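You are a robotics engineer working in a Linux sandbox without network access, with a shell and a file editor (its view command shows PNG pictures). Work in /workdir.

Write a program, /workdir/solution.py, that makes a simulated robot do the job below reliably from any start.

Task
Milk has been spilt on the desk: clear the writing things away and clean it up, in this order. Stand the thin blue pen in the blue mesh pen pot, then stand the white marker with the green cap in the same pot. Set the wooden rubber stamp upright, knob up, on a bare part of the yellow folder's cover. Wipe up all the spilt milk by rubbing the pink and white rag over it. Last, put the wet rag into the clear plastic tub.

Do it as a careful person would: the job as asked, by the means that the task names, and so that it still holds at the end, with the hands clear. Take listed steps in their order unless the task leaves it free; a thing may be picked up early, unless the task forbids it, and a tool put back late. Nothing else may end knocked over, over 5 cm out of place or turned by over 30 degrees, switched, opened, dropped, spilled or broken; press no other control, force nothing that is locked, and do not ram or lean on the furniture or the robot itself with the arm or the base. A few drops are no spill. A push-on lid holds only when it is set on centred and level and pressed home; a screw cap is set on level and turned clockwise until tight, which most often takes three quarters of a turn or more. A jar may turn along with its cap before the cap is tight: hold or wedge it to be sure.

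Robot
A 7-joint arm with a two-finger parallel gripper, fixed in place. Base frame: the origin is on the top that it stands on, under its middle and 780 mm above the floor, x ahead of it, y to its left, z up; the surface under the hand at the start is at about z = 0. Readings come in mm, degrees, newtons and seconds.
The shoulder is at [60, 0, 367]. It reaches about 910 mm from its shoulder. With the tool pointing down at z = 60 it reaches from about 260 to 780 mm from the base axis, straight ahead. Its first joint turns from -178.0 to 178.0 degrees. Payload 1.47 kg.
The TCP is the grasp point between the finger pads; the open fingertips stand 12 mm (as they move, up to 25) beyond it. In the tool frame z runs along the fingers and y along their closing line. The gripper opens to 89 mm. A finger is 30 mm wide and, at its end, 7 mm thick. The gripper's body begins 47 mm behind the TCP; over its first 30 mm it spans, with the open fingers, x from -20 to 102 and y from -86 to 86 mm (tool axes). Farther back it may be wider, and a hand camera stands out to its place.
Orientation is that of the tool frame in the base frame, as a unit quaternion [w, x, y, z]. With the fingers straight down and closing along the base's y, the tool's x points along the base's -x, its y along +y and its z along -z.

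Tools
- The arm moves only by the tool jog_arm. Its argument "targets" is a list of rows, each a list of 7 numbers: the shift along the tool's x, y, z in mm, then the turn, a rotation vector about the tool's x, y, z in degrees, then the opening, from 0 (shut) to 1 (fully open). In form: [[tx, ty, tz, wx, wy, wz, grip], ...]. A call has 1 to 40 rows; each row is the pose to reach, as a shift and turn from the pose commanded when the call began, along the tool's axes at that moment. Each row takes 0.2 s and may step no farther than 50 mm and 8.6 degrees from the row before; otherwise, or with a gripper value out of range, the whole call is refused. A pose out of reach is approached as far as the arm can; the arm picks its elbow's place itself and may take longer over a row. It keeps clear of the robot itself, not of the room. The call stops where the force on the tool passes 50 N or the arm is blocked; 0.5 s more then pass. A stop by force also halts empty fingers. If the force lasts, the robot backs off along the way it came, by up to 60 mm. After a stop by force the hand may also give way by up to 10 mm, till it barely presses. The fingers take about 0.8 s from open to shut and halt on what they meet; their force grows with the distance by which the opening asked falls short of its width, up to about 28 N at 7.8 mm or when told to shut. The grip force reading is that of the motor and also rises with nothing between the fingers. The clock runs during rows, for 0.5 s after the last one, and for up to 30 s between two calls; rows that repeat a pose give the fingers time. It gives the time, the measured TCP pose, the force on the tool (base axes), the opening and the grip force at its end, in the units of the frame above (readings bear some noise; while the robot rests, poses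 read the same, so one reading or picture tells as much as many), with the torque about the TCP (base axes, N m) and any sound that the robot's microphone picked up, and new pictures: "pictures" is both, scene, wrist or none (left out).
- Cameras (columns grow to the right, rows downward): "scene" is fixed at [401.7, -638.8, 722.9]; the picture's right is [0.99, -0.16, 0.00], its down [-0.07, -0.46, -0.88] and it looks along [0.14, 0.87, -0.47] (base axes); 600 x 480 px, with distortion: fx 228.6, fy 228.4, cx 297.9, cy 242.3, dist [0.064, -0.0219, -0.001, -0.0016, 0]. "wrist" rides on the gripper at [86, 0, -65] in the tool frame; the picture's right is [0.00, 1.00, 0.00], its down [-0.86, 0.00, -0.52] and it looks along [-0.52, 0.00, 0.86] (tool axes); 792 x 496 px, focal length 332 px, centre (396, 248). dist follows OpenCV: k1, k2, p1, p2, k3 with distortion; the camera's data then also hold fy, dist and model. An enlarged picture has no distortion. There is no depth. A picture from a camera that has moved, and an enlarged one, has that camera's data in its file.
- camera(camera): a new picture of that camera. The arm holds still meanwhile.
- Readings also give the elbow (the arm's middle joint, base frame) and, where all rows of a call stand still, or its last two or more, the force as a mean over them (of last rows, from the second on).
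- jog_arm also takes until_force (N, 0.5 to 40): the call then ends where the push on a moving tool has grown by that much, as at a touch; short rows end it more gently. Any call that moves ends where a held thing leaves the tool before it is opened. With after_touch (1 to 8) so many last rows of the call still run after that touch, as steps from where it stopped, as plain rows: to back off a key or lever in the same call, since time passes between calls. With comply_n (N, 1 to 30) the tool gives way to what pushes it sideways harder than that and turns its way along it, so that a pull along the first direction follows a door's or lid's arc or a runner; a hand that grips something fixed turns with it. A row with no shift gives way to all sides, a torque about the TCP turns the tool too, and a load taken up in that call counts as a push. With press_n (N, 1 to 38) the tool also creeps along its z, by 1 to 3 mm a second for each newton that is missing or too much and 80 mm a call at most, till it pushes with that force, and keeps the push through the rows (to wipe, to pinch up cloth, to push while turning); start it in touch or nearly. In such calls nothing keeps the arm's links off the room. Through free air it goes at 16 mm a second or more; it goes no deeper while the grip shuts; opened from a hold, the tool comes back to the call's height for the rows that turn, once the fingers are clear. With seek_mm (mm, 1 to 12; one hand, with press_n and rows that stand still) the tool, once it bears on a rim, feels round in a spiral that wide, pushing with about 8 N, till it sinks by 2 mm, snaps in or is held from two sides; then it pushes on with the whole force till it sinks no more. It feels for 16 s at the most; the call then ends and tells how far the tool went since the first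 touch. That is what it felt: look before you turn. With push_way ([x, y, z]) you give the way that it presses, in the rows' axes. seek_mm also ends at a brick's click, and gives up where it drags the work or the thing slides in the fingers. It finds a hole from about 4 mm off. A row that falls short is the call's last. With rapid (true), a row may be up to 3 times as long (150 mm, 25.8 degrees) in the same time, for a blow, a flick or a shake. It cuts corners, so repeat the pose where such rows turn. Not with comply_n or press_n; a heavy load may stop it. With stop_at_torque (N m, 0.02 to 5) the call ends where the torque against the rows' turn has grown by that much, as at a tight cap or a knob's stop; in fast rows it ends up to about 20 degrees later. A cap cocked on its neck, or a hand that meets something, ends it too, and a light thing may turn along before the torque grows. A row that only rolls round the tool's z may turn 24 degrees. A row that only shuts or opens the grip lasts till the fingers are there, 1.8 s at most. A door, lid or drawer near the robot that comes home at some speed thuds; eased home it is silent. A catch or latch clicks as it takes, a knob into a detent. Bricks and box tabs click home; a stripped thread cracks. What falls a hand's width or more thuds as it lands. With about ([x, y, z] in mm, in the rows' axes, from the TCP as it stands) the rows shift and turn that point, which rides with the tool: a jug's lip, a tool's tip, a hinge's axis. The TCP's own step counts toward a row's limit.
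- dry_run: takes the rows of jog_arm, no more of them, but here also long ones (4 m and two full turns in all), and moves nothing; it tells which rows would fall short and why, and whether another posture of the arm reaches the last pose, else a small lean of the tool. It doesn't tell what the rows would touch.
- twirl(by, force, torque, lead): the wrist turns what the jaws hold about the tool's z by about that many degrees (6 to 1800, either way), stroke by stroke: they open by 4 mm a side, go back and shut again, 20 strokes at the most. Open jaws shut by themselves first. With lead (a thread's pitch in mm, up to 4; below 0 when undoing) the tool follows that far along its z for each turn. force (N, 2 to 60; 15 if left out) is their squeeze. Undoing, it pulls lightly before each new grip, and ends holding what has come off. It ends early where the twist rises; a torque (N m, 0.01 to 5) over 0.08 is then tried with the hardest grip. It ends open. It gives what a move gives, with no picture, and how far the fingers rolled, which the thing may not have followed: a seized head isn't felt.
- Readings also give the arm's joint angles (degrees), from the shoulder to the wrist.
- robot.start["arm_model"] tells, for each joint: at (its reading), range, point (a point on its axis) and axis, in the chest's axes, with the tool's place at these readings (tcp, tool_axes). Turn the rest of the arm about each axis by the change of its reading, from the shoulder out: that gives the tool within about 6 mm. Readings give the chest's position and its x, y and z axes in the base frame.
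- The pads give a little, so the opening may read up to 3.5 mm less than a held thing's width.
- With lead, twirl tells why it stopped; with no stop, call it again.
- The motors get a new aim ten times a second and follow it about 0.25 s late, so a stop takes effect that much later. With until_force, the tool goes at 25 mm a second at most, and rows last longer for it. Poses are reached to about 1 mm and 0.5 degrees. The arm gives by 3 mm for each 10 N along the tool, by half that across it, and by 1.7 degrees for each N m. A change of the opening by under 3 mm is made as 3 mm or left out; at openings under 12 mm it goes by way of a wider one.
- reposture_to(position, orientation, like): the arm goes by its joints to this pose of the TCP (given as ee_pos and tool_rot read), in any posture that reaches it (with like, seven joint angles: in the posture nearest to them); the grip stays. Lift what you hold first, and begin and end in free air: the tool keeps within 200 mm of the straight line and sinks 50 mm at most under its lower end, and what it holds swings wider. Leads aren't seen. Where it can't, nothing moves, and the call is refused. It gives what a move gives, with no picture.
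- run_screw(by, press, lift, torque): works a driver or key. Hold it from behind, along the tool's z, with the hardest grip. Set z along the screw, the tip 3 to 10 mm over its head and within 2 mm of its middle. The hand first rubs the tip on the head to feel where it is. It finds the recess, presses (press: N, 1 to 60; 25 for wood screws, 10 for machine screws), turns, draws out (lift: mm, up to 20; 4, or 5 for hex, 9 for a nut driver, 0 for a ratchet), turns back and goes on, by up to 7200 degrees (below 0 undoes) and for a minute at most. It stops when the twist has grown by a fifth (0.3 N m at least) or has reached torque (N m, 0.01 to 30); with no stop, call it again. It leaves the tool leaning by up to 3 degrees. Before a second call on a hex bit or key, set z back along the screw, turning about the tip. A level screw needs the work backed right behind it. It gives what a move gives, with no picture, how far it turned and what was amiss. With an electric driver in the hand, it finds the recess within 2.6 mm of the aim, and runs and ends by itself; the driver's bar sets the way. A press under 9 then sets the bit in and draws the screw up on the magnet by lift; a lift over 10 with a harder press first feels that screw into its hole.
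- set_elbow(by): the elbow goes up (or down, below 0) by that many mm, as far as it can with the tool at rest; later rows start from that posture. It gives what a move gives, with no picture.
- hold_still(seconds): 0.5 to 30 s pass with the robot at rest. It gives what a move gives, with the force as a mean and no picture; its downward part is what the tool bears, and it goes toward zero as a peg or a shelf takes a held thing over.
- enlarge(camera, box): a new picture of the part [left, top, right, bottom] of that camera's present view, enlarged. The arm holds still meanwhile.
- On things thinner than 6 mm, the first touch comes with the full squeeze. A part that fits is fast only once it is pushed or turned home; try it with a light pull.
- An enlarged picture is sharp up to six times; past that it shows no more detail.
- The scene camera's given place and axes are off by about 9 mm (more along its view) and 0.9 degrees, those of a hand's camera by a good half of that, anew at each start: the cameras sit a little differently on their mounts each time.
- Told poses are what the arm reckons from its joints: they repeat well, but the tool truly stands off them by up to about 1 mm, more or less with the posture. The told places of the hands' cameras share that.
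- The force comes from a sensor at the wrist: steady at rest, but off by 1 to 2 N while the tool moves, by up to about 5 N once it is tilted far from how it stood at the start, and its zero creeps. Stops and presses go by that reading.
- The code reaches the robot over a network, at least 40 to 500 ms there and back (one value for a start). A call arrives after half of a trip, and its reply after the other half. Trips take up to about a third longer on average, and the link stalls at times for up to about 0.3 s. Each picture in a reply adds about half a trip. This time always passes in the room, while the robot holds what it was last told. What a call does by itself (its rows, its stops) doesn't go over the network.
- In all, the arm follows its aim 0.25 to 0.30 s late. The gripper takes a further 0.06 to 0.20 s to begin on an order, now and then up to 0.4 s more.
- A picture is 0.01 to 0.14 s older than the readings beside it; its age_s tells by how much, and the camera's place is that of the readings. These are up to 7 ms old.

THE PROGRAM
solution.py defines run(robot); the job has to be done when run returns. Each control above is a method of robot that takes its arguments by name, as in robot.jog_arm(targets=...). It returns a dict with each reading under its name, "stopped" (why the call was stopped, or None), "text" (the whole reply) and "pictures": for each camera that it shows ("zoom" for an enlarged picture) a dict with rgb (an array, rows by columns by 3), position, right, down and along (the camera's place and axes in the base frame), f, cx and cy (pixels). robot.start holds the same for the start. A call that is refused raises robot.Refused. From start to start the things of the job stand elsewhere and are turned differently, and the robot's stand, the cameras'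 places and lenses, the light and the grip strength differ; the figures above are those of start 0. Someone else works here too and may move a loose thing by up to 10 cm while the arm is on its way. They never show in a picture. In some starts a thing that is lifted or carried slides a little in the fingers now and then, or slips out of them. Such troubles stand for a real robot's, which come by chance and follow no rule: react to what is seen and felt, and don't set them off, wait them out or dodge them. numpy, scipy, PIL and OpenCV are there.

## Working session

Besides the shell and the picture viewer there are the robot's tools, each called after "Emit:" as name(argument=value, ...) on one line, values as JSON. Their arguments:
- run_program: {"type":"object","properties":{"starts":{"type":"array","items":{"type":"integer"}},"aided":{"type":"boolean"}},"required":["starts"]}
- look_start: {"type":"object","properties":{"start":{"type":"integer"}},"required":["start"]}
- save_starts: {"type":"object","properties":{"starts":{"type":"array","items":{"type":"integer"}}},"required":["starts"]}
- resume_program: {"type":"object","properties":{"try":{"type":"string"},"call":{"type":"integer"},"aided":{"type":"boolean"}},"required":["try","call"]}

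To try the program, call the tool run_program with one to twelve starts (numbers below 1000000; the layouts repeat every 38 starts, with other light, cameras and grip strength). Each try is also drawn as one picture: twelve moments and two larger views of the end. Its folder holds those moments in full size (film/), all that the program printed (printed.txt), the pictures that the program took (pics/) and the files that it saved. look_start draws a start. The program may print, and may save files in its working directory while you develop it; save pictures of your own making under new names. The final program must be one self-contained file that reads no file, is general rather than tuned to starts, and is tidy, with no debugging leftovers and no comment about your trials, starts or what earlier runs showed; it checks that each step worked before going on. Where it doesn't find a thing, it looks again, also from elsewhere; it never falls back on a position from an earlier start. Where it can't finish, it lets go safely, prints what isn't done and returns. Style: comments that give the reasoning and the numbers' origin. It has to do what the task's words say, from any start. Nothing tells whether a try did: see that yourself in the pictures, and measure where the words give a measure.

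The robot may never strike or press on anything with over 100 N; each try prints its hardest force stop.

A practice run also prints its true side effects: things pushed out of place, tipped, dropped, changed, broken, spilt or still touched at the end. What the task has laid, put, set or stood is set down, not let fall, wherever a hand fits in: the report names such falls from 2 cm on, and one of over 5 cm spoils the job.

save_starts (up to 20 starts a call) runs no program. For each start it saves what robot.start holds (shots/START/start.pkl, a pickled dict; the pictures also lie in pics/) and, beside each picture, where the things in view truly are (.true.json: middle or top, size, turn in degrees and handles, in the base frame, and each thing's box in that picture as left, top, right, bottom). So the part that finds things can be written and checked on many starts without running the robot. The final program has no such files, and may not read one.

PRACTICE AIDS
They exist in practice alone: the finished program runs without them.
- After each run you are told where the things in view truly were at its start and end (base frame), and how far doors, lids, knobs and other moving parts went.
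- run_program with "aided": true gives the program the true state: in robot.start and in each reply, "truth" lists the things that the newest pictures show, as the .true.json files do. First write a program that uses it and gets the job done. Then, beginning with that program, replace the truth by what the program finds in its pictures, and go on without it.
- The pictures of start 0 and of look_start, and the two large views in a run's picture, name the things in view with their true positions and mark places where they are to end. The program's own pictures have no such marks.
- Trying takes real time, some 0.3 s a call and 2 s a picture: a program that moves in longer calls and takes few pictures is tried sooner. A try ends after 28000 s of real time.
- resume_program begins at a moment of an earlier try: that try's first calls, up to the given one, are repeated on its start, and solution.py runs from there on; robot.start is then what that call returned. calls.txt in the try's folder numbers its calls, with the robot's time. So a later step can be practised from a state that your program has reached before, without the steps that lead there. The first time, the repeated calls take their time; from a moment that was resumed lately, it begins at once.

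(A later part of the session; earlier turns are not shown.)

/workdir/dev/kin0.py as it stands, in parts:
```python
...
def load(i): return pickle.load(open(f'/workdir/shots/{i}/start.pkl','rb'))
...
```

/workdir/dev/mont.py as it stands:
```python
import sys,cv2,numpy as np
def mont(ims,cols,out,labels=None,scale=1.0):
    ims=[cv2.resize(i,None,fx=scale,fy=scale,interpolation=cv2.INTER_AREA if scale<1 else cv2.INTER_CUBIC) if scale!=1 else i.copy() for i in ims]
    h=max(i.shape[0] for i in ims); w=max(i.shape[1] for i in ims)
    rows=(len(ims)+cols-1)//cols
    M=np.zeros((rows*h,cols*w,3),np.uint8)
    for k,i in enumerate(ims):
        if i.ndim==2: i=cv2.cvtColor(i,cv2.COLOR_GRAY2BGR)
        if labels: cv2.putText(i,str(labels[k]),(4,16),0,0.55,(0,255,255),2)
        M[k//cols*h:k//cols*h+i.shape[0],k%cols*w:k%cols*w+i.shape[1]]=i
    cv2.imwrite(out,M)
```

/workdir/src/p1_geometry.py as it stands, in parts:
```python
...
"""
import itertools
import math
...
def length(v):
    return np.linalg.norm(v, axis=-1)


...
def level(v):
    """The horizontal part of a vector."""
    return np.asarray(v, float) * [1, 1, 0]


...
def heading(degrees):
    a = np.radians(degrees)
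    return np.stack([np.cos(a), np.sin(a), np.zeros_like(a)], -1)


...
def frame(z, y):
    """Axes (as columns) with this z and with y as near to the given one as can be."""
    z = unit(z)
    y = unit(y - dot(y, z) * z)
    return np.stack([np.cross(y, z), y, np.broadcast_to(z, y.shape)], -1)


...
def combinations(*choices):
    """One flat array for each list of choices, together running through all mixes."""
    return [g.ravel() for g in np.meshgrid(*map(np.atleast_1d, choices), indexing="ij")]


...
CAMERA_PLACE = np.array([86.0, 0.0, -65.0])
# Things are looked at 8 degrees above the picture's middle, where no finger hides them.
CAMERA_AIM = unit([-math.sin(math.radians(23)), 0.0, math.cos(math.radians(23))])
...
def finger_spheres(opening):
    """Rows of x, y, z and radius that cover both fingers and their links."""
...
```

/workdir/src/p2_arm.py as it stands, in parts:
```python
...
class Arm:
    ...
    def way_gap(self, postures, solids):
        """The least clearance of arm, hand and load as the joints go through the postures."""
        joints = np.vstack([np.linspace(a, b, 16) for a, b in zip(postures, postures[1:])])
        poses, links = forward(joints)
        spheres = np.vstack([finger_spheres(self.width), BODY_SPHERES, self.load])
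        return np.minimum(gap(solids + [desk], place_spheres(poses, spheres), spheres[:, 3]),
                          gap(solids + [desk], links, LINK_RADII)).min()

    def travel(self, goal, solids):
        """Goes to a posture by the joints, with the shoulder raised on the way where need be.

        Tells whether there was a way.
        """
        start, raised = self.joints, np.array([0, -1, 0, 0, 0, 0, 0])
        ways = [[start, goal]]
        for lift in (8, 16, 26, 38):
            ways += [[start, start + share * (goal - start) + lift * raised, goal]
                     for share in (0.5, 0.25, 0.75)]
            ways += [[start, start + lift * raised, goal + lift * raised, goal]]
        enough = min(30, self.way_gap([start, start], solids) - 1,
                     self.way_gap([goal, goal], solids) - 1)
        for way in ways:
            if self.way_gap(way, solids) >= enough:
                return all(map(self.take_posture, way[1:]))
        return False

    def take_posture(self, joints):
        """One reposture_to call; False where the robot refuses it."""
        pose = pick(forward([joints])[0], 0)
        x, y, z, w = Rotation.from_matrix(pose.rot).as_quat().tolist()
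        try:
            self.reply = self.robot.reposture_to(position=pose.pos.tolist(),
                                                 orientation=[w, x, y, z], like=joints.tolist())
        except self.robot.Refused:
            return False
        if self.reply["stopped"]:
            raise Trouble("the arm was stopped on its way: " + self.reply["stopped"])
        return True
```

```bash
cd /workdir; python3 - <<'E'
s=open('src/p2_arm.py').read()
a=s.index("        enough = min(30"); b=s.index("    def take_posture")
s=s[:a]+'''        enough = min(30, self.way_gap([start, start], solids), self.way_gap([goal, goal], solids))
        best, best_gap = None, min(enough, 4) - 2
        for way in ways:
            clearance = self.way_gap(way, solids)
            if clearance > best_gap + (0 if best is None else 4):
                best, best_gap = way, clearance
            if best_gap > enough - 4:
                break
        return best is not None and all(map(self.take_posture, best[1:]))

'''+s[b:]
open('src/p2_arm.py','w').write(s)
E
cat > src/p3_view.py <<'E'


# ----------------------------------------------------------------------------------
# Pictures
# ----------------------------------------------------------------------------------

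class Chart:
    """A square grid laid over the desk, for redrawing pictures as seen from straight above."""

    def __init__(self, centre, half, step):
        self.step = step
        self.corner = level(centre) - [half, half, 0]
        ticks = np.arange(0, 2 * half + step / 2, step)
        x, y = np.meshgrid(ticks, ticks)
        self.points = self.corner + np.stack([x, y, np.zeros_like(x)], -1)

    def point(self, column, row):
        return self.corner + self.step * np.stack([column, row, np.zeros_like(row)], -1)

    def cell(self, points):
        return (points - self.corner)[..., :2] / self.step

    def disc(self, diameter):
        size = 2 * round(diameter / self.step / 2) + 1
        return cv2.getStructuringElement(cv2.MORPH_ELLIPSE, (size, size))


class View:
    """One wrist picture with its camera, and a mask of where no finger is in the way."""

    def __init__(self, picture, opening):
        self.rgb = np.asarray(picture["rgb"], np.uint8)
        self.focal, self.middle = picture["f"], np.array([picture["cx"], picture["cy"]])
        self.told_axes = np.stack([picture[k] for k in ("right", "down", "along")], -1)
        self.told_place = np.array(picture["position"], float)
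        self.opening = opening
        self.remount(np.zeros(6))

    def remount(self, mount):
        """Corrects the told camera by a shift and a turn (degrees) in its own axes."""
        self.place = self.told_place + self.told_axes @ mount[:3]
        self.axes = self.told_axes @ Rotation.from_rotvec(mount[3:], degrees=True).as_matrix()

    def pixel(self, points):
        local = (points - self.place) @ self.axes
        return self.middle - 0.5 + self.focal * local[..., :2] / np.maximum(local[..., 2:], 1.0)

    def ray(self, pixels):
        local = (np.asarray(pixels, float) + 0.5 - self.middle) / self.focal
        return np.concatenate([local, np.ones_like(local[..., :1])], -1) @ self.axes.T

    def on_plane(self, pixels, z=0.0):
        rays = self.ray(pixels)
        return self.place + rays * (z - self.place[2]) / np.minimum(rays[..., 2:], -1e-3)

    def sample(self, image, points):
        """The image's values where the points appear; 0 outside the picture."""
        pixels = self.pixel(points).astype(np.float32)
        flat = pixels.reshape(-1, 2)
        # cv2.remap wants a map of two dimensions, each below 32767.
        padded = np.resize(flat, (math.ceil(len(flat) / 1024), 1024, 2))
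        values = cv2.remap(image, padded, None, cv2.INTER_LINEAR)
        return values.reshape((-1,) + image.shape[2:])[:len(flat)].reshape(
            pixels.shape[:-1] + image.shape[2:])

    @functools.cached_property
    def clear(self):
        """1 where the picture shows the room, 0 where the fingers may be."""
        mask = np.ones(self.rgb.shape[:2], np.float32)
        tool_axes = self.told_axes @ CAMERA_AXES.T
        spheres = finger_spheres(self.opening)
        centres = self.told_place + (spheres[:, :3] - CAMERA_PLACE) @ tool_axes.T
        for centre, radius in zip(centres, spheres[:, 3]):
            depth = (centre - self.place) @ self.axes[:, 2]
            cv2.circle(mask, np.round(self.pixel(centre)).astype(int).tolist(),
                       int(self.focal * (1.25 * radius + 4) / depth), 0.0, -1)
        return mask


def matched_pixels(first, second, chart):
    """Pixels of two views that show the same spots, matched in their redrawn top views."""
    greys, seen = [], True
    for view in (first, second):
        grey = np.log(view.sample(view.rgb.astype(np.float32).mean(2), chart.points) + 8)
        # Taking out the local mean makes the match blind to shadows and exposure.
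        grey = cv2.GaussianBlur(grey, (0, 0), 1.0) - cv2.GaussianBlur(grey, (0, 0), 12)
        greys.append(np.clip(128 + 200 * grey, 0, 255).astype(np.uint8))
        seen = seen & (view.sample(view.clear, chart.points) > 0.99)
    seen = cv2.erode(seen.astype(np.uint8), chart.disc(50))
    corners = cv2.goodFeaturesToTrack(greys[0], 250, 0.08, 10, mask=seen, blockSize=9)
    if corners is None:
        return np.zeros((0, 2)), np.zeros((0, 2))
    flow = dict(winSize=(21, 21), maxLevel=2)
    there, found, misfit = cv2.calcOpticalFlowPyrLK(greys[0], greys[1], corners, None, **flow)
    back = cv2.calcOpticalFlowPyrLK(greys[1], greys[0], there, None, **flow)[0]
    good = ((found > 0) & (misfit < 14) & (length(back - corners) < 0.4))[:, 0]
    return (first.pixel(chart.point(*corners[good, 0].T)),
            second.pixel(chart.point(*there[good, 0].T)))


def calibrate(views, centre):
    """The camera's mounting error: the one that makes all views agree on the desk's pattern."""
    chart = Chart(centre, 480, 1.5)
    pairs = [(a, b, *matched_pixels(a, b, chart)) for a, b in itertools.combinations(views, 2)]

    def misfit(mount):
        for view in views:
            view.remount(mount)
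        errors = [(a.on_plane(in_a) - b.on_plane(in_b))[:, :2].ravel() for a, b, in_a, in_b in pairs]
        # The stated error (about 5 mm, 0.5 degrees) holds the fit where matches are few.
        return np.concatenate(errors + [mount / [5, 5, 5, 0.5, 0.5, 0.5]])

    mount = np.zeros(6)
    # Matches on things above the desk disagree; a narrowing robust loss drops them.
    for scale in (4.0, 1.2, 0.5):
        mount = optimize.least_squares(misfit, mount, loss="cauchy", f_scale=scale,
                                       x_scale=[1, 1, 1, 0.1, 0.1, 0.1], max_nfev=25).x
    agreeing = int((np.abs(misfit(mount)) < 1).sum() / 2)
    return mount, agreeing
E
python3 - <<'E'
s=open('src/p1_geometry.py').read()
s=s.replace("import itertools","import functools\nimport itertools")
s=s.replace("""# Things are looked at""","""CAMERA_AXES = frame([-0.517, 0.0, 0.856], np.array([-0.856, 0.0, -0.517]))
# Things are looked at""")
open('src/p1_geometry.py','w').write(s)
E
cat > dev/lib.py <<'E'
import glob,pickle,time,os,sys
sys.path.insert(0,'/workdir/dev')
from mont import mont
_src=''.join(open(f).read() for f in sorted(glob.glob('/workdir/src/p*.py')))
open('/workdir/tmp/all.py','w').write(_src)
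exec(compile(_src,'/workdir/tmp/all.py','exec'))
np.set_printoptions(precision=2,suppress=True,linewidth=170)
SURV=[73,41,40,46,50,56,58,66,45,61,72,59]
def survey(n,cal=True):
    T,P=pickle.load(open(f'/workdir/runs/009_start{n}/survey.pkl','rb'))
    V=[]
    for p in P:
        if V and length(V[-1].told_place-p['position'])<3: continue
        V.append(View(p,88.8))
    if cal:
        f=f'/workdir/tmp/cal{n}.npy'
        if not os.path.exists(f): np.save(f,calibrate(V,heading(T['yellow folder']['yaw']-6.)*550)[0])
        for v in V: v.remount(np.load(f))
    return T,V
E
python3 - <<'E'
import sys; sys.path.insert(0,'dev')
from lib import *
print(CAMERA_AXES)
for n in SURV:
    T,V=survey(n,False); t=time.process_time(); c=heading(T['yellow folder']['yaw']-6.)*550
    m,k=calibrate(V,c); t=time.process_time()-t
    for v in V: v.remount(np.zeros(6))
    m2,k2=calibrate(V[-5:],c)
    print(n,len(V),m,k,round(t,1),m2-m,k2)
T,V=survey(45)
ims=[]
for v in V[1:3]:
    im=v.rgb[:,:,::-1].copy(); im[...,2][v.clear<.5]=160; ims.append(im)
mont(ims,2,'tmp/a.png',None,0.6)
E
```

```text
[[ 0.   -0.86 -0.52]
 [ 1.    0.    0.  ]
 [ 0.   -0.52  0.86]]
73 7 [-0.87 -0.28  3.33 -0.17  0.03  0.41] 1017 3.1 [-0.46  0.48 -0.15  0.05  0.06  0.01] 420
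41 5 [-3.68 -1.84 -1.12  0.25 -0.1   0.16] 499 1.4 [0. 0. 0. 0. 0. 0.] 499
40 7 [ 1.33  3.94  5.4   0.26 -0.55 -0.28] 793 2.9 [-2.32 -0.19  0.18 -0.03  0.34  0.03] 343
46 7 [ 3.21  1.68 14.01 -0.25  0.04  0.07] 1006 2.9 [ 0.57 -0.22 -0.42 -0.07 -0.07 -0.04] 384
50 6 [-2.63 -1.32  3.41 -0.64  0.63  0.19] 633 2.0 [-0.03 -0.9   0.35 -0.12 -0.06  0.07] 504
56 7 [ 1.22 -4.7   9.83 -0.33  0.83 -0.09] 995 2.5 [ 0.59  0.42 -0.06  0.03 -0.07 -0.03] 489
58 7 [  3.91  -6.44 -16.19   0.08   0.18  -0.35] 1085 2.1 [-0.5   0.64 -0.31  0.07  0.04  0.03] 450
66 7 [ 1.73 -1.28  6.06  0.23  0.14 -0.16] 739 2.1 [-0.46 -0.4   0.15 -0.05  0.04  0.03] 329
45 5 [-3.93 -0.86 -7.64  0.34  0.12  0.49] 626 1.0 [0. 0. 0. 0. 0. 0.] 626
61 6 [-0.44 -2.23 -0.67  0.37 -0.23  0.27] 621 1.6 [ 0.05  0.06 -0.01 -0.02 -0.03  0.04] 441
72 6 [-1.5   1.73  3.06  0.47 -0.33 -0.19] 641 1.6 [ 0.3   0.76 -0.11  0.07 -0.05  0.03] 442
59 7 [ 1.5  -1.08 -6.65  0.4   0.28 -0.18] 1218 2.1 [-0.39  0.48 -0.28  0.03  0.03  0.03] 432
```

View /workdir/tmp/a.png

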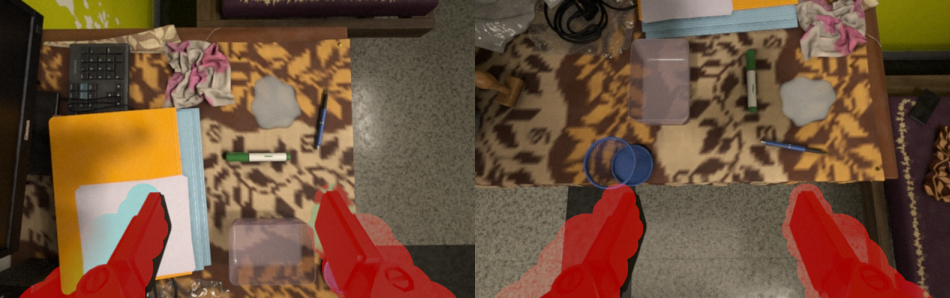

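```bash
cd /workdir; ls src dev; python3 - <<'E'
import sys; sys.path.insert(0,'dev')
from lib import *
ims=[]
for n in (73,46,58,66,45,72):
    T,V=survey(n); az=T['yellow folder']['yaw']-6.
    for name,z,half in(('pen',5,80),('marker pen',9,80),('rubber stamp',61,80),('pen pot',98,80),('clear tub',60,110)):
        c=np.array(T[name]['centre']); ch=Chart(c,half,half/130)
        pts=ch.points+[0,0,z]
        v=max(V,key=lambda v:v.sample(v.clear,pts).mean()*3-length(level(v.place-c))/400-v.place[2]/400)
        im=v.sample(v.rgb,pts)[:,:,::-1].copy()
        def P(p): return tuple(np.round(ch.cell(p)).astype(int).tolist())
        t=T[name]; a=heading(t['yaw']); b=heading(t['yaw']+90.)
        if name in('pen','marker pen','clear tub'):
            cs=[c+a*t['size'][0]/2*i+b*t['size'][1]/2*j for i,j in((1,1),(1,-1),(-1,-1),(-1,1))]
            for k in cs: cv2.circle(im,P(k),2,(0,0,255),-1)
            if name!='clear tub': cv2.circle(im,P(c+a*t['size'][0]/2),4,(0,255,255),1)
        else:
            r=40 if name=='pen pot' else 17
            for k in range(0,360,45): cv2.circle(im,P(c+heading(float(k))*r),1,(0,0,255),-1)
        ims.append(im)
mont(ims,5,'tmp/a.png')
E
```

```text
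dev:
camu.py
kin0.py
lib.py
mont.py
show.py
x_base.py
x_self.py
x_survey.py

src:
p1_geometry.py
p2_arm.py
p3_view.py
```

View /workdir/tmp/a.png

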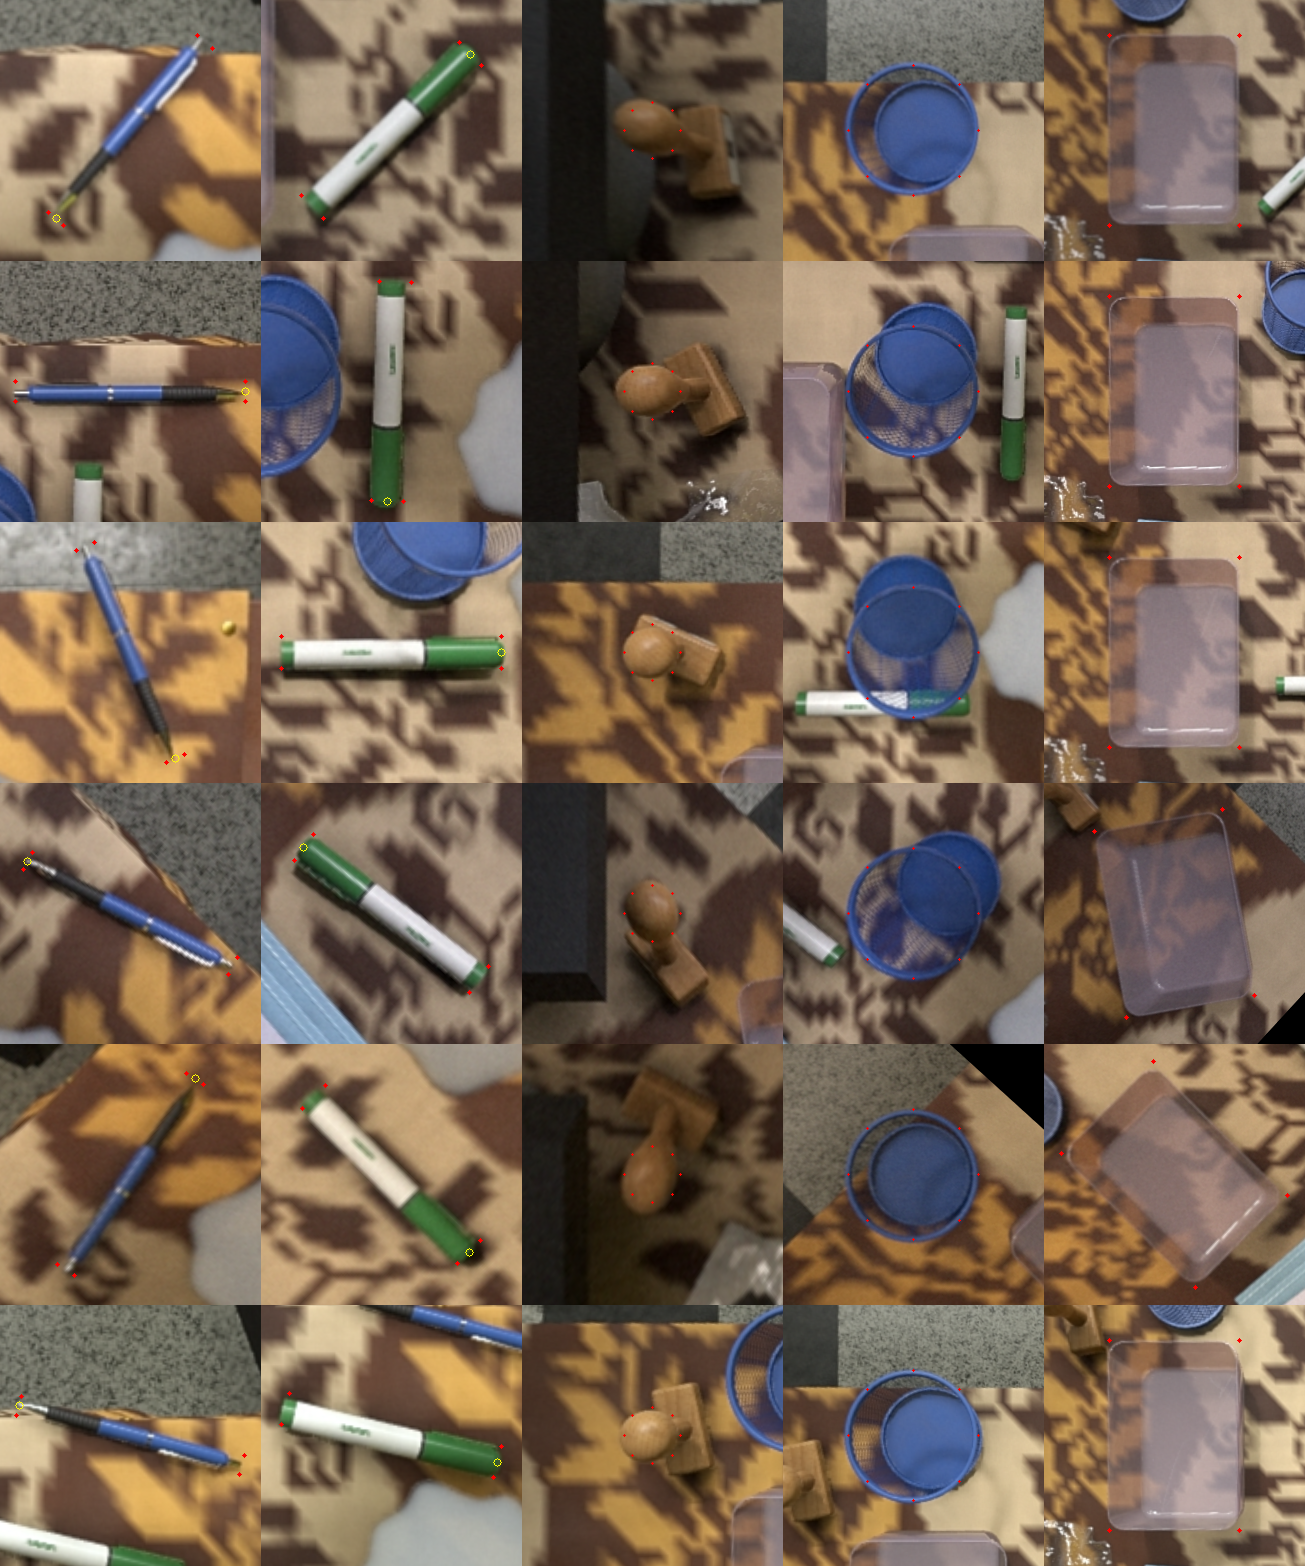

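```bash
cd /workdir && ls && wc -l src/* dev/*
```

```text
dev
pics
runs
shots
solution.py
src
start0
tmp
  325 src/p1_geometry.py
  117 src/p2_arm.py
  119 src/p3_view.py
   13 dev/camu.py
   24 dev/kin0.py
   19 dev/lib.py
   11 dev/mont.py
   13 dev/show.py
   79 dev/x_base.py
   10 dev/x_self.py
   25 dev/x_survey.py
  755 total
```

```bash
cd /workdir && cat src/p1_geometry.py
```

```text
"""Clears the writing things off a desk, wipes up spilt milk and puts the rag away.

Everything is found with the wrist camera, which is first calibrated on the pattern
of the desk cloth. Each grip and each put-down is picked from many candidate poses by
reach and by clearance, and each step is checked by eye or by touch before the next.
Units: mm, degrees and newtons, in the robot's base frame; the desk top is z = 0.
"""
import functools
import itertools
import math
from collections import namedtuple

import cv2
import numpy as np
from scipy import ndimage, optimize
from scipy.spatial.transform import Rotation


class Trouble(Exception):
    """An attempt went wrong in a way that a fresh look may mend."""


# ----------------------------------------------------------------------------------
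# Vectors and solids. Functions take single values or arrays of them alike.
# ----------------------------------------------------------------------------------

UP = np.array([0.0, 0.0, 1.0])
Pose = namedtuple("Pose", "pos rot")


def length(v):
    return np.linalg.norm(v, axis=-1)


def unit(v):
    v = np.asarray(v, float)
    return v / np.maximum(length(v), 1e-9)[..., None]


def dot(a, b):
    return (a * b).sum(-1, keepdims=True)


def level(v):
    """The horizontal part of a vector."""
    return np.asarray(v, float) * [1, 1, 0]


def at_height(point, z):
    return np.array([point[0], point[1], z], float)


def heading(degrees):
    a = np.radians(degrees)
    return np.stack([np.cos(a), np.sin(a), np.zeros_like(a)], -1)


def bearing(v):
    return np.degrees(np.arctan2(v[..., 1], v[..., 0]))


def turn(axis, degrees):
    """Matrices that turn about the axis by the angle."""
    vectors = unit(axis) * np.radians(degrees)[..., None]
    matrices = Rotation.from_rotvec(vectors.reshape(-1, 3)).as_matrix()
    return matrices.reshape(vectors.shape[:-1] + (3, 3))


def angle_about(a, b, axis):
    return np.degrees(np.arctan2(dot(np.cross(a, b), axis), dot(a, b)))[..., 0]


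def angle_between(a, b):
    return np.degrees(np.arccos(np.clip(dot(unit(a), unit(b))[..., 0], -1, 1)))


def frame(z, y):
    """Axes (as columns) with this z and with y as near to the given one as can be."""
    z = unit(z)
    y = unit(y - dot(y, z) * z)
    return np.stack([np.cross(y, z), y, np.broadcast_to(z, y.shape)], -1)


def apply(rot, v):
    return np.einsum("...ij,...j->...i", rot, v)


def combinations(*choices):
    """One flat array for each list of choices, together running through all mixes."""
    return [g.ravel() for g in np.meshgrid(*map(np.atleast_1d, choices), indexing="ij")]


def pick(poses, index):
    return Pose(poses.pos[index], poses.rot[index])


def shifted(pose, by):
    return Pose(pose.pos + by, pose.rot)


def outside(excess):
    """Signed distance to a solid, from the distances beyond its pairs of faces."""
    return length(np.maximum(excess, 0)) + np.minimum(excess.max(-1), 0)


def block(centre, axes, half):
    return lambda p: outside(np.abs((p - centre) @ axes) - half)


def drum(centre, radius, top):
    return lambda p: outside(np.stack([length(p[..., :2] - centre[:2]) - radius,
                                       p[..., 2] - top], -1))


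def tube(centre, radius, top):
    return lambda p: outside(np.stack([np.abs(length(p[..., :2] - centre[:2]) - radius) - 2,
                                       p[..., 2] - top], -1))


def rod(a, b, radius):
    def distance(p):
        share = np.clip(dot(p - a, b - a) / dot(b - a, b - a), 0, 1)
        return length(p - a - share * (b - a)) - radius
    return distance


# ----------------------------------------------------------------------------------
# The arm. Lengths are those of robot.start["arm_model"] turned back to its rest posture.
# ----------------------------------------------------------------------------------

SHOULDER = np.array([60.0, 0.0, 367.0])
UPPER_ARM = np.array([52.5, 0.0, 293.0])     # shoulder to elbow
FOREARM = np.array([77.5, 0.0, -342.5])      # elbow to wrist
WRIST_ASIDE, WRIST_BACK = 76.0, 247.0        # the wrist, seen from the TCP
JOINT_LOW = np.array([-175, -116, -175, -3, -175, -95, -175.0])
JOINT_HIGH = np.array([175, 118, 175, 181, 175, 178, 175.0])
FULL_OPENING = 88.8


def forward(joints):
    """Tool poses and spheres round the arm's links, for rows of joint angles."""
    q = np.asarray(joints, float).T
    sideways = np.array([0.0, 1.0, 0.0])
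    upper = turn(UP, q[0]) @ turn(sideways, q[1]) @ turn(UP, q[2])
    fore = upper @ turn(sideways, q[3] - 180)
    hand = fore @ turn(-UP, q[4]) @ turn(sideways, q[5])
    elbow = SHOULDER + upper @ UPPER_ARM
    wrist = elbow + fore @ FOREARM
    tool = Pose(wrist + hand @ np.array([WRIST_ASIDE, 0, -WRIST_BACK]),
                hand @ turn(-UP, q[6]) * [1, -1, -1])
    # The wrist's motor stands out along the sixth axis; both sides are kept clear.
    motor, back = 55 * hand[..., 1], fore[..., 2]
    links = [wrist + motor, wrist - motor, wrist + 80 * back + motor, wrist + 80 * back - motor,
             wrist + 170 * back, wrist + 260 * back, elbow]
    return tool, np.stack(links, -2)


LINK_RADII = np.array([48, 48, 48, 48, 55, 65, 90.0])


def inverse(poses, side, swivel):
    """Joint angles for tool poses, with a flag for those that are truly reached.

    side is the sign of the sixth joint; swivel swings the elbow away from straight up.
    The wrist's place and the forearm's direction depend on each other, so both are iterated.
    """
    upper, fore = length(UPPER_ARM), length(FOREARM)
    upper_bend = math.atan2(UPPER_ARM[0], UPPER_ARM[2])
    fore_bend = math.atan2(FOREARM[0], -FOREARM[2])
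    fingers = poses.rot[..., 2]
    behind = poses.pos - WRIST_BACK * fingers - SHOULDER
    swivel, side = np.radians(swivel)[..., None], np.asarray(side)[..., None]
    aside = side * unit(behind - dot(behind, fingers) * fingers)
    for _ in range(16):
        span = behind - WRIST_ASIDE * aside
        reach = length(span)[..., None]
        out = span / reach
        up = unit(UP - out[..., 2:] * out)
        up = up * np.cos(swivel) + np.cross(out, up) * np.sin(swivel)
        at_wrist = fore_bend + np.arccos(np.clip(
            (fore ** 2 + reach ** 2 - upper ** 2) / (2 * fore * reach), -1, 1))
        fifth = np.cos(at_wrist) * out - np.sin(at_wrist) * up
        change = side * unit(fifth - dot(fifth, fingers) * fingers) - aside
        aside = unit(aside + 0.7 * change)
    at_shoulder = upper_bend + np.arccos(np.clip(
        (upper ** 2 + reach ** 2 - fore ** 2) / (2 * upper * reach), -1, 1))
    third = np.cos(at_shoulder) * out + np.sin(at_shoulder) * up
    fourth, sixth = np.cross(up, out), np.cross(aside, fingers)
    second = unit(np.cross(UP, third))
    second = second * np.sign(dot(second, fourth))
    joints = np.stack([bearing(second) - 90, angle_about(UP, third, second),
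                       angle_about(second, fourth, third),
                       np.degrees(at_shoulder + at_wrist)[..., 0],
                       angle_about(fourth, sixth, fifth), angle_about(fifth, fingers, sixth),
                       angle_about(aside, poses.rot[..., 0], fingers)], -1)
    joints[..., 0] = (joints[..., 0] + 180) % 360 - 180
    # The stretched arm spans 649 mm; 3 mm are kept so that the elbow never locks.
    reached = (length(change) < 0.02) & (reach[..., 0] < upper + fore - 3)
    reached &= ((joints > JOINT_LOW + 4) & (joints < JOINT_HIGH - 4)).all(-1)
    return joints, reached


def strain(joints):
    """How awkward a posture is: a joint near its end, a straight wrist or elbow, leaning back."""
    room = np.minimum(joints - JOINT_LOW, JOINT_HIGH - joints)
    return ((np.maximum(25 - room, 0) / 15) ** 2).sum(-1) \
        + (np.maximum(25 - np.abs(joints[..., 5]), 0) / 12) ** 2 \
        + (np.maximum(50 - joints[..., 3], 0) / 12) ** 2 \
        + (np.maximum(-40 - joints[..., 1], 0) / 10) ** 2 \
        + (joints[..., 4] / 130) ** 4 + (joints[..., 0] / 110) ** 4


# ----------------------------------------------------------------------------------
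# The hand, in tool axes. The stated sizes are filled out from pictures of it.
# ----------------------------------------------------------------------------------

FINGER_WIDTH, FINGER_THICKNESS = 30.0, 7.0
CAMERA_PLACE = np.array([86.0, 0.0, -65.0])
CAMERA_AXES = frame([-0.517, 0.0, 0.856], np.array([-0.856, 0.0, -0.517]))
# Things are looked at 8 degrees above the picture's middle, where no finger hides them.
CAMERA_AIM = unit([-math.sin(math.radians(23)), 0.0, math.cos(math.radians(23))])


def fingertip(opening):
    """How far the tips stand beyond the TCP: they ride on 55 mm links (12 open, 25 shut)."""
    return math.sqrt(55 ** 2 - (opening / 2 - 9) ** 2) - 29.9


def tip_corners(opening):
    x, y = FINGER_WIDTH / 2, opening / 2 + FINGER_THICKNESS
    return np.stack(combinations([-x, x], [-y, y], fingertip(opening)), -1)


def tip_drop(rot, opening):
    """How far the lowest corner of a fingertip lies below the TCP."""
    return -(rot[..., 2, :] @ tip_corners(opening).T).min(-1)


def finger_spheres(opening):
    """Rows of x, y, z and radius that cover both fingers and their links."""
    y, z = opening / 2, fingertip(opening)
    link = math.asin((y - 9) / 55) + math.radians(21)
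    one = [(x, y + 3.5, z - back, 4) for x in (-11, 0, 11) for back in (4, 13)]
    one += [(x, y + 8, z - back, 8) for x in (-8, 8) for back in (27, 37, 47)]
    one += [(0, y + 18, z - 50, 9), (0, y + 26, z - 61, 10),
            (0, 35 + 48 * math.sin(link), -91 + 48 * math.cos(link), 10)]
    one = np.array(one, float)
    return np.vstack([one, one * [1, -1, 1, 1]])


BODY_SPHERES = np.array(
    [(x, y, -56, 9) for x in (-11, 11) for y in (-40, -14, 14, 40)]
    + [(0, y, -80, 25) for y in (-26, 0, 26)] + [(0, y, -113, 37) for y in (-15, 15)]
    + [(0, 0, z, 46) for z in (-155, -195, -235, -265)]      # flange and last link
    + [(0, -45, -140, 11)]                                   # cable socket
    + [(-39, y, z, 14) for y in (-7, 7) for z in (-80, -102)]    # box on the back
    + [(94, 0, -78, 23), (65, 0, -100, 10)], float)          # camera and its stalk


def place_spheres(poses, spheres):
    return poses.pos[..., None, :] + np.einsum("...ij,kj->...ki", poses.rot, spheres[:, :3])


def gap(solids, centres, radii):
    """The least distance from each set of spheres to the solids."""
    return np.min([(solid(centres) - radii).min(-1) for solid in solids], 0)


def desk(p):
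    return p[..., 2]


def hand_gap(solids, poses, opening):
    """Clearance of the hand; only the fingers may come down to the desk."""
    fingers = finger_spheres(opening)
    return np.minimum(gap(solids, place_spheres(poses, fingers), fingers[:, 3]),
                      gap(solids + [desk], place_spheres(poses, BODY_SPHERES), BODY_SPHERES[:, 3]))


def tightness(clearance, wanted=14.0, least=0.0):
    """The cost of a clearance: none from the wanted one on, endless below the least."""
    return np.where(clearance < least, np.inf,
                    8 * (np.maximum(wanted - clearance, 0) / wanted) ** 2)


def best_postures(stations, solids, near):
    """For each candidate, the easiest posture that passes through all its stations.

    stations is a list of pose arrays of one length. Returns the cost and the joint angles
    at the first station; swinging far from the joint angles `near` costs a little.
    """
    side, swivel = (c[:, None] for c in combinations([1, -1], [0.0, -25, 25, -50, 50]))
    cost, first = (swivel / 40) ** 2, None
    for poses in stations:
        joints, reached = inverse(poses, side, swivel)
        links = forward(joints[reached])[1] if reached.any() else np.zeros((0, 7, 3))
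        extra = np.full(reached.shape, np.inf)
        extra[reached] = strain(joints[reached]) \
            + tightness(gap(solids + [desk], links, LINK_RADII), 30)
        if first is None:
            first = joints
        # The wrist must not have to pass a joint's end between two stations.
        extra[np.abs(joints - first)[..., 4:].max(-1) > 110] = np.inf
        cost = cost + extra / len(stations)
    cost = cost + (np.abs(first - near).max(-1) / 150) ** 2
    best, each = cost.argmin(0), np.arange(cost.shape[1])
    return cost[best, each], first[best, each]


Option = namedtuple("Option", "cost index joints")


def rank(cost, stations, solids, near, shortlist=250):
    """The candidates that the arm can do, cheapest first, taken in batches by their own cost."""
    order = np.argsort(cost, kind="stable")
    order = order[np.isfinite(cost[order])]
    options = []
    for begin in range(0, len(order), shortlist):
        batch = order[begin:begin + shortlist]
        if options and cost[batch[0]] > options[0].cost - 0.5:
            break
        extra, joints = best_postures([pick(s, batch) for s in stations], solids, near)
        options += [Option(cost[i] + e, i, q) for i, e, q in zip(batch, extra, joints) if e < np.inf]
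        options.sort(key=lambda option: option.cost)
    return options
```

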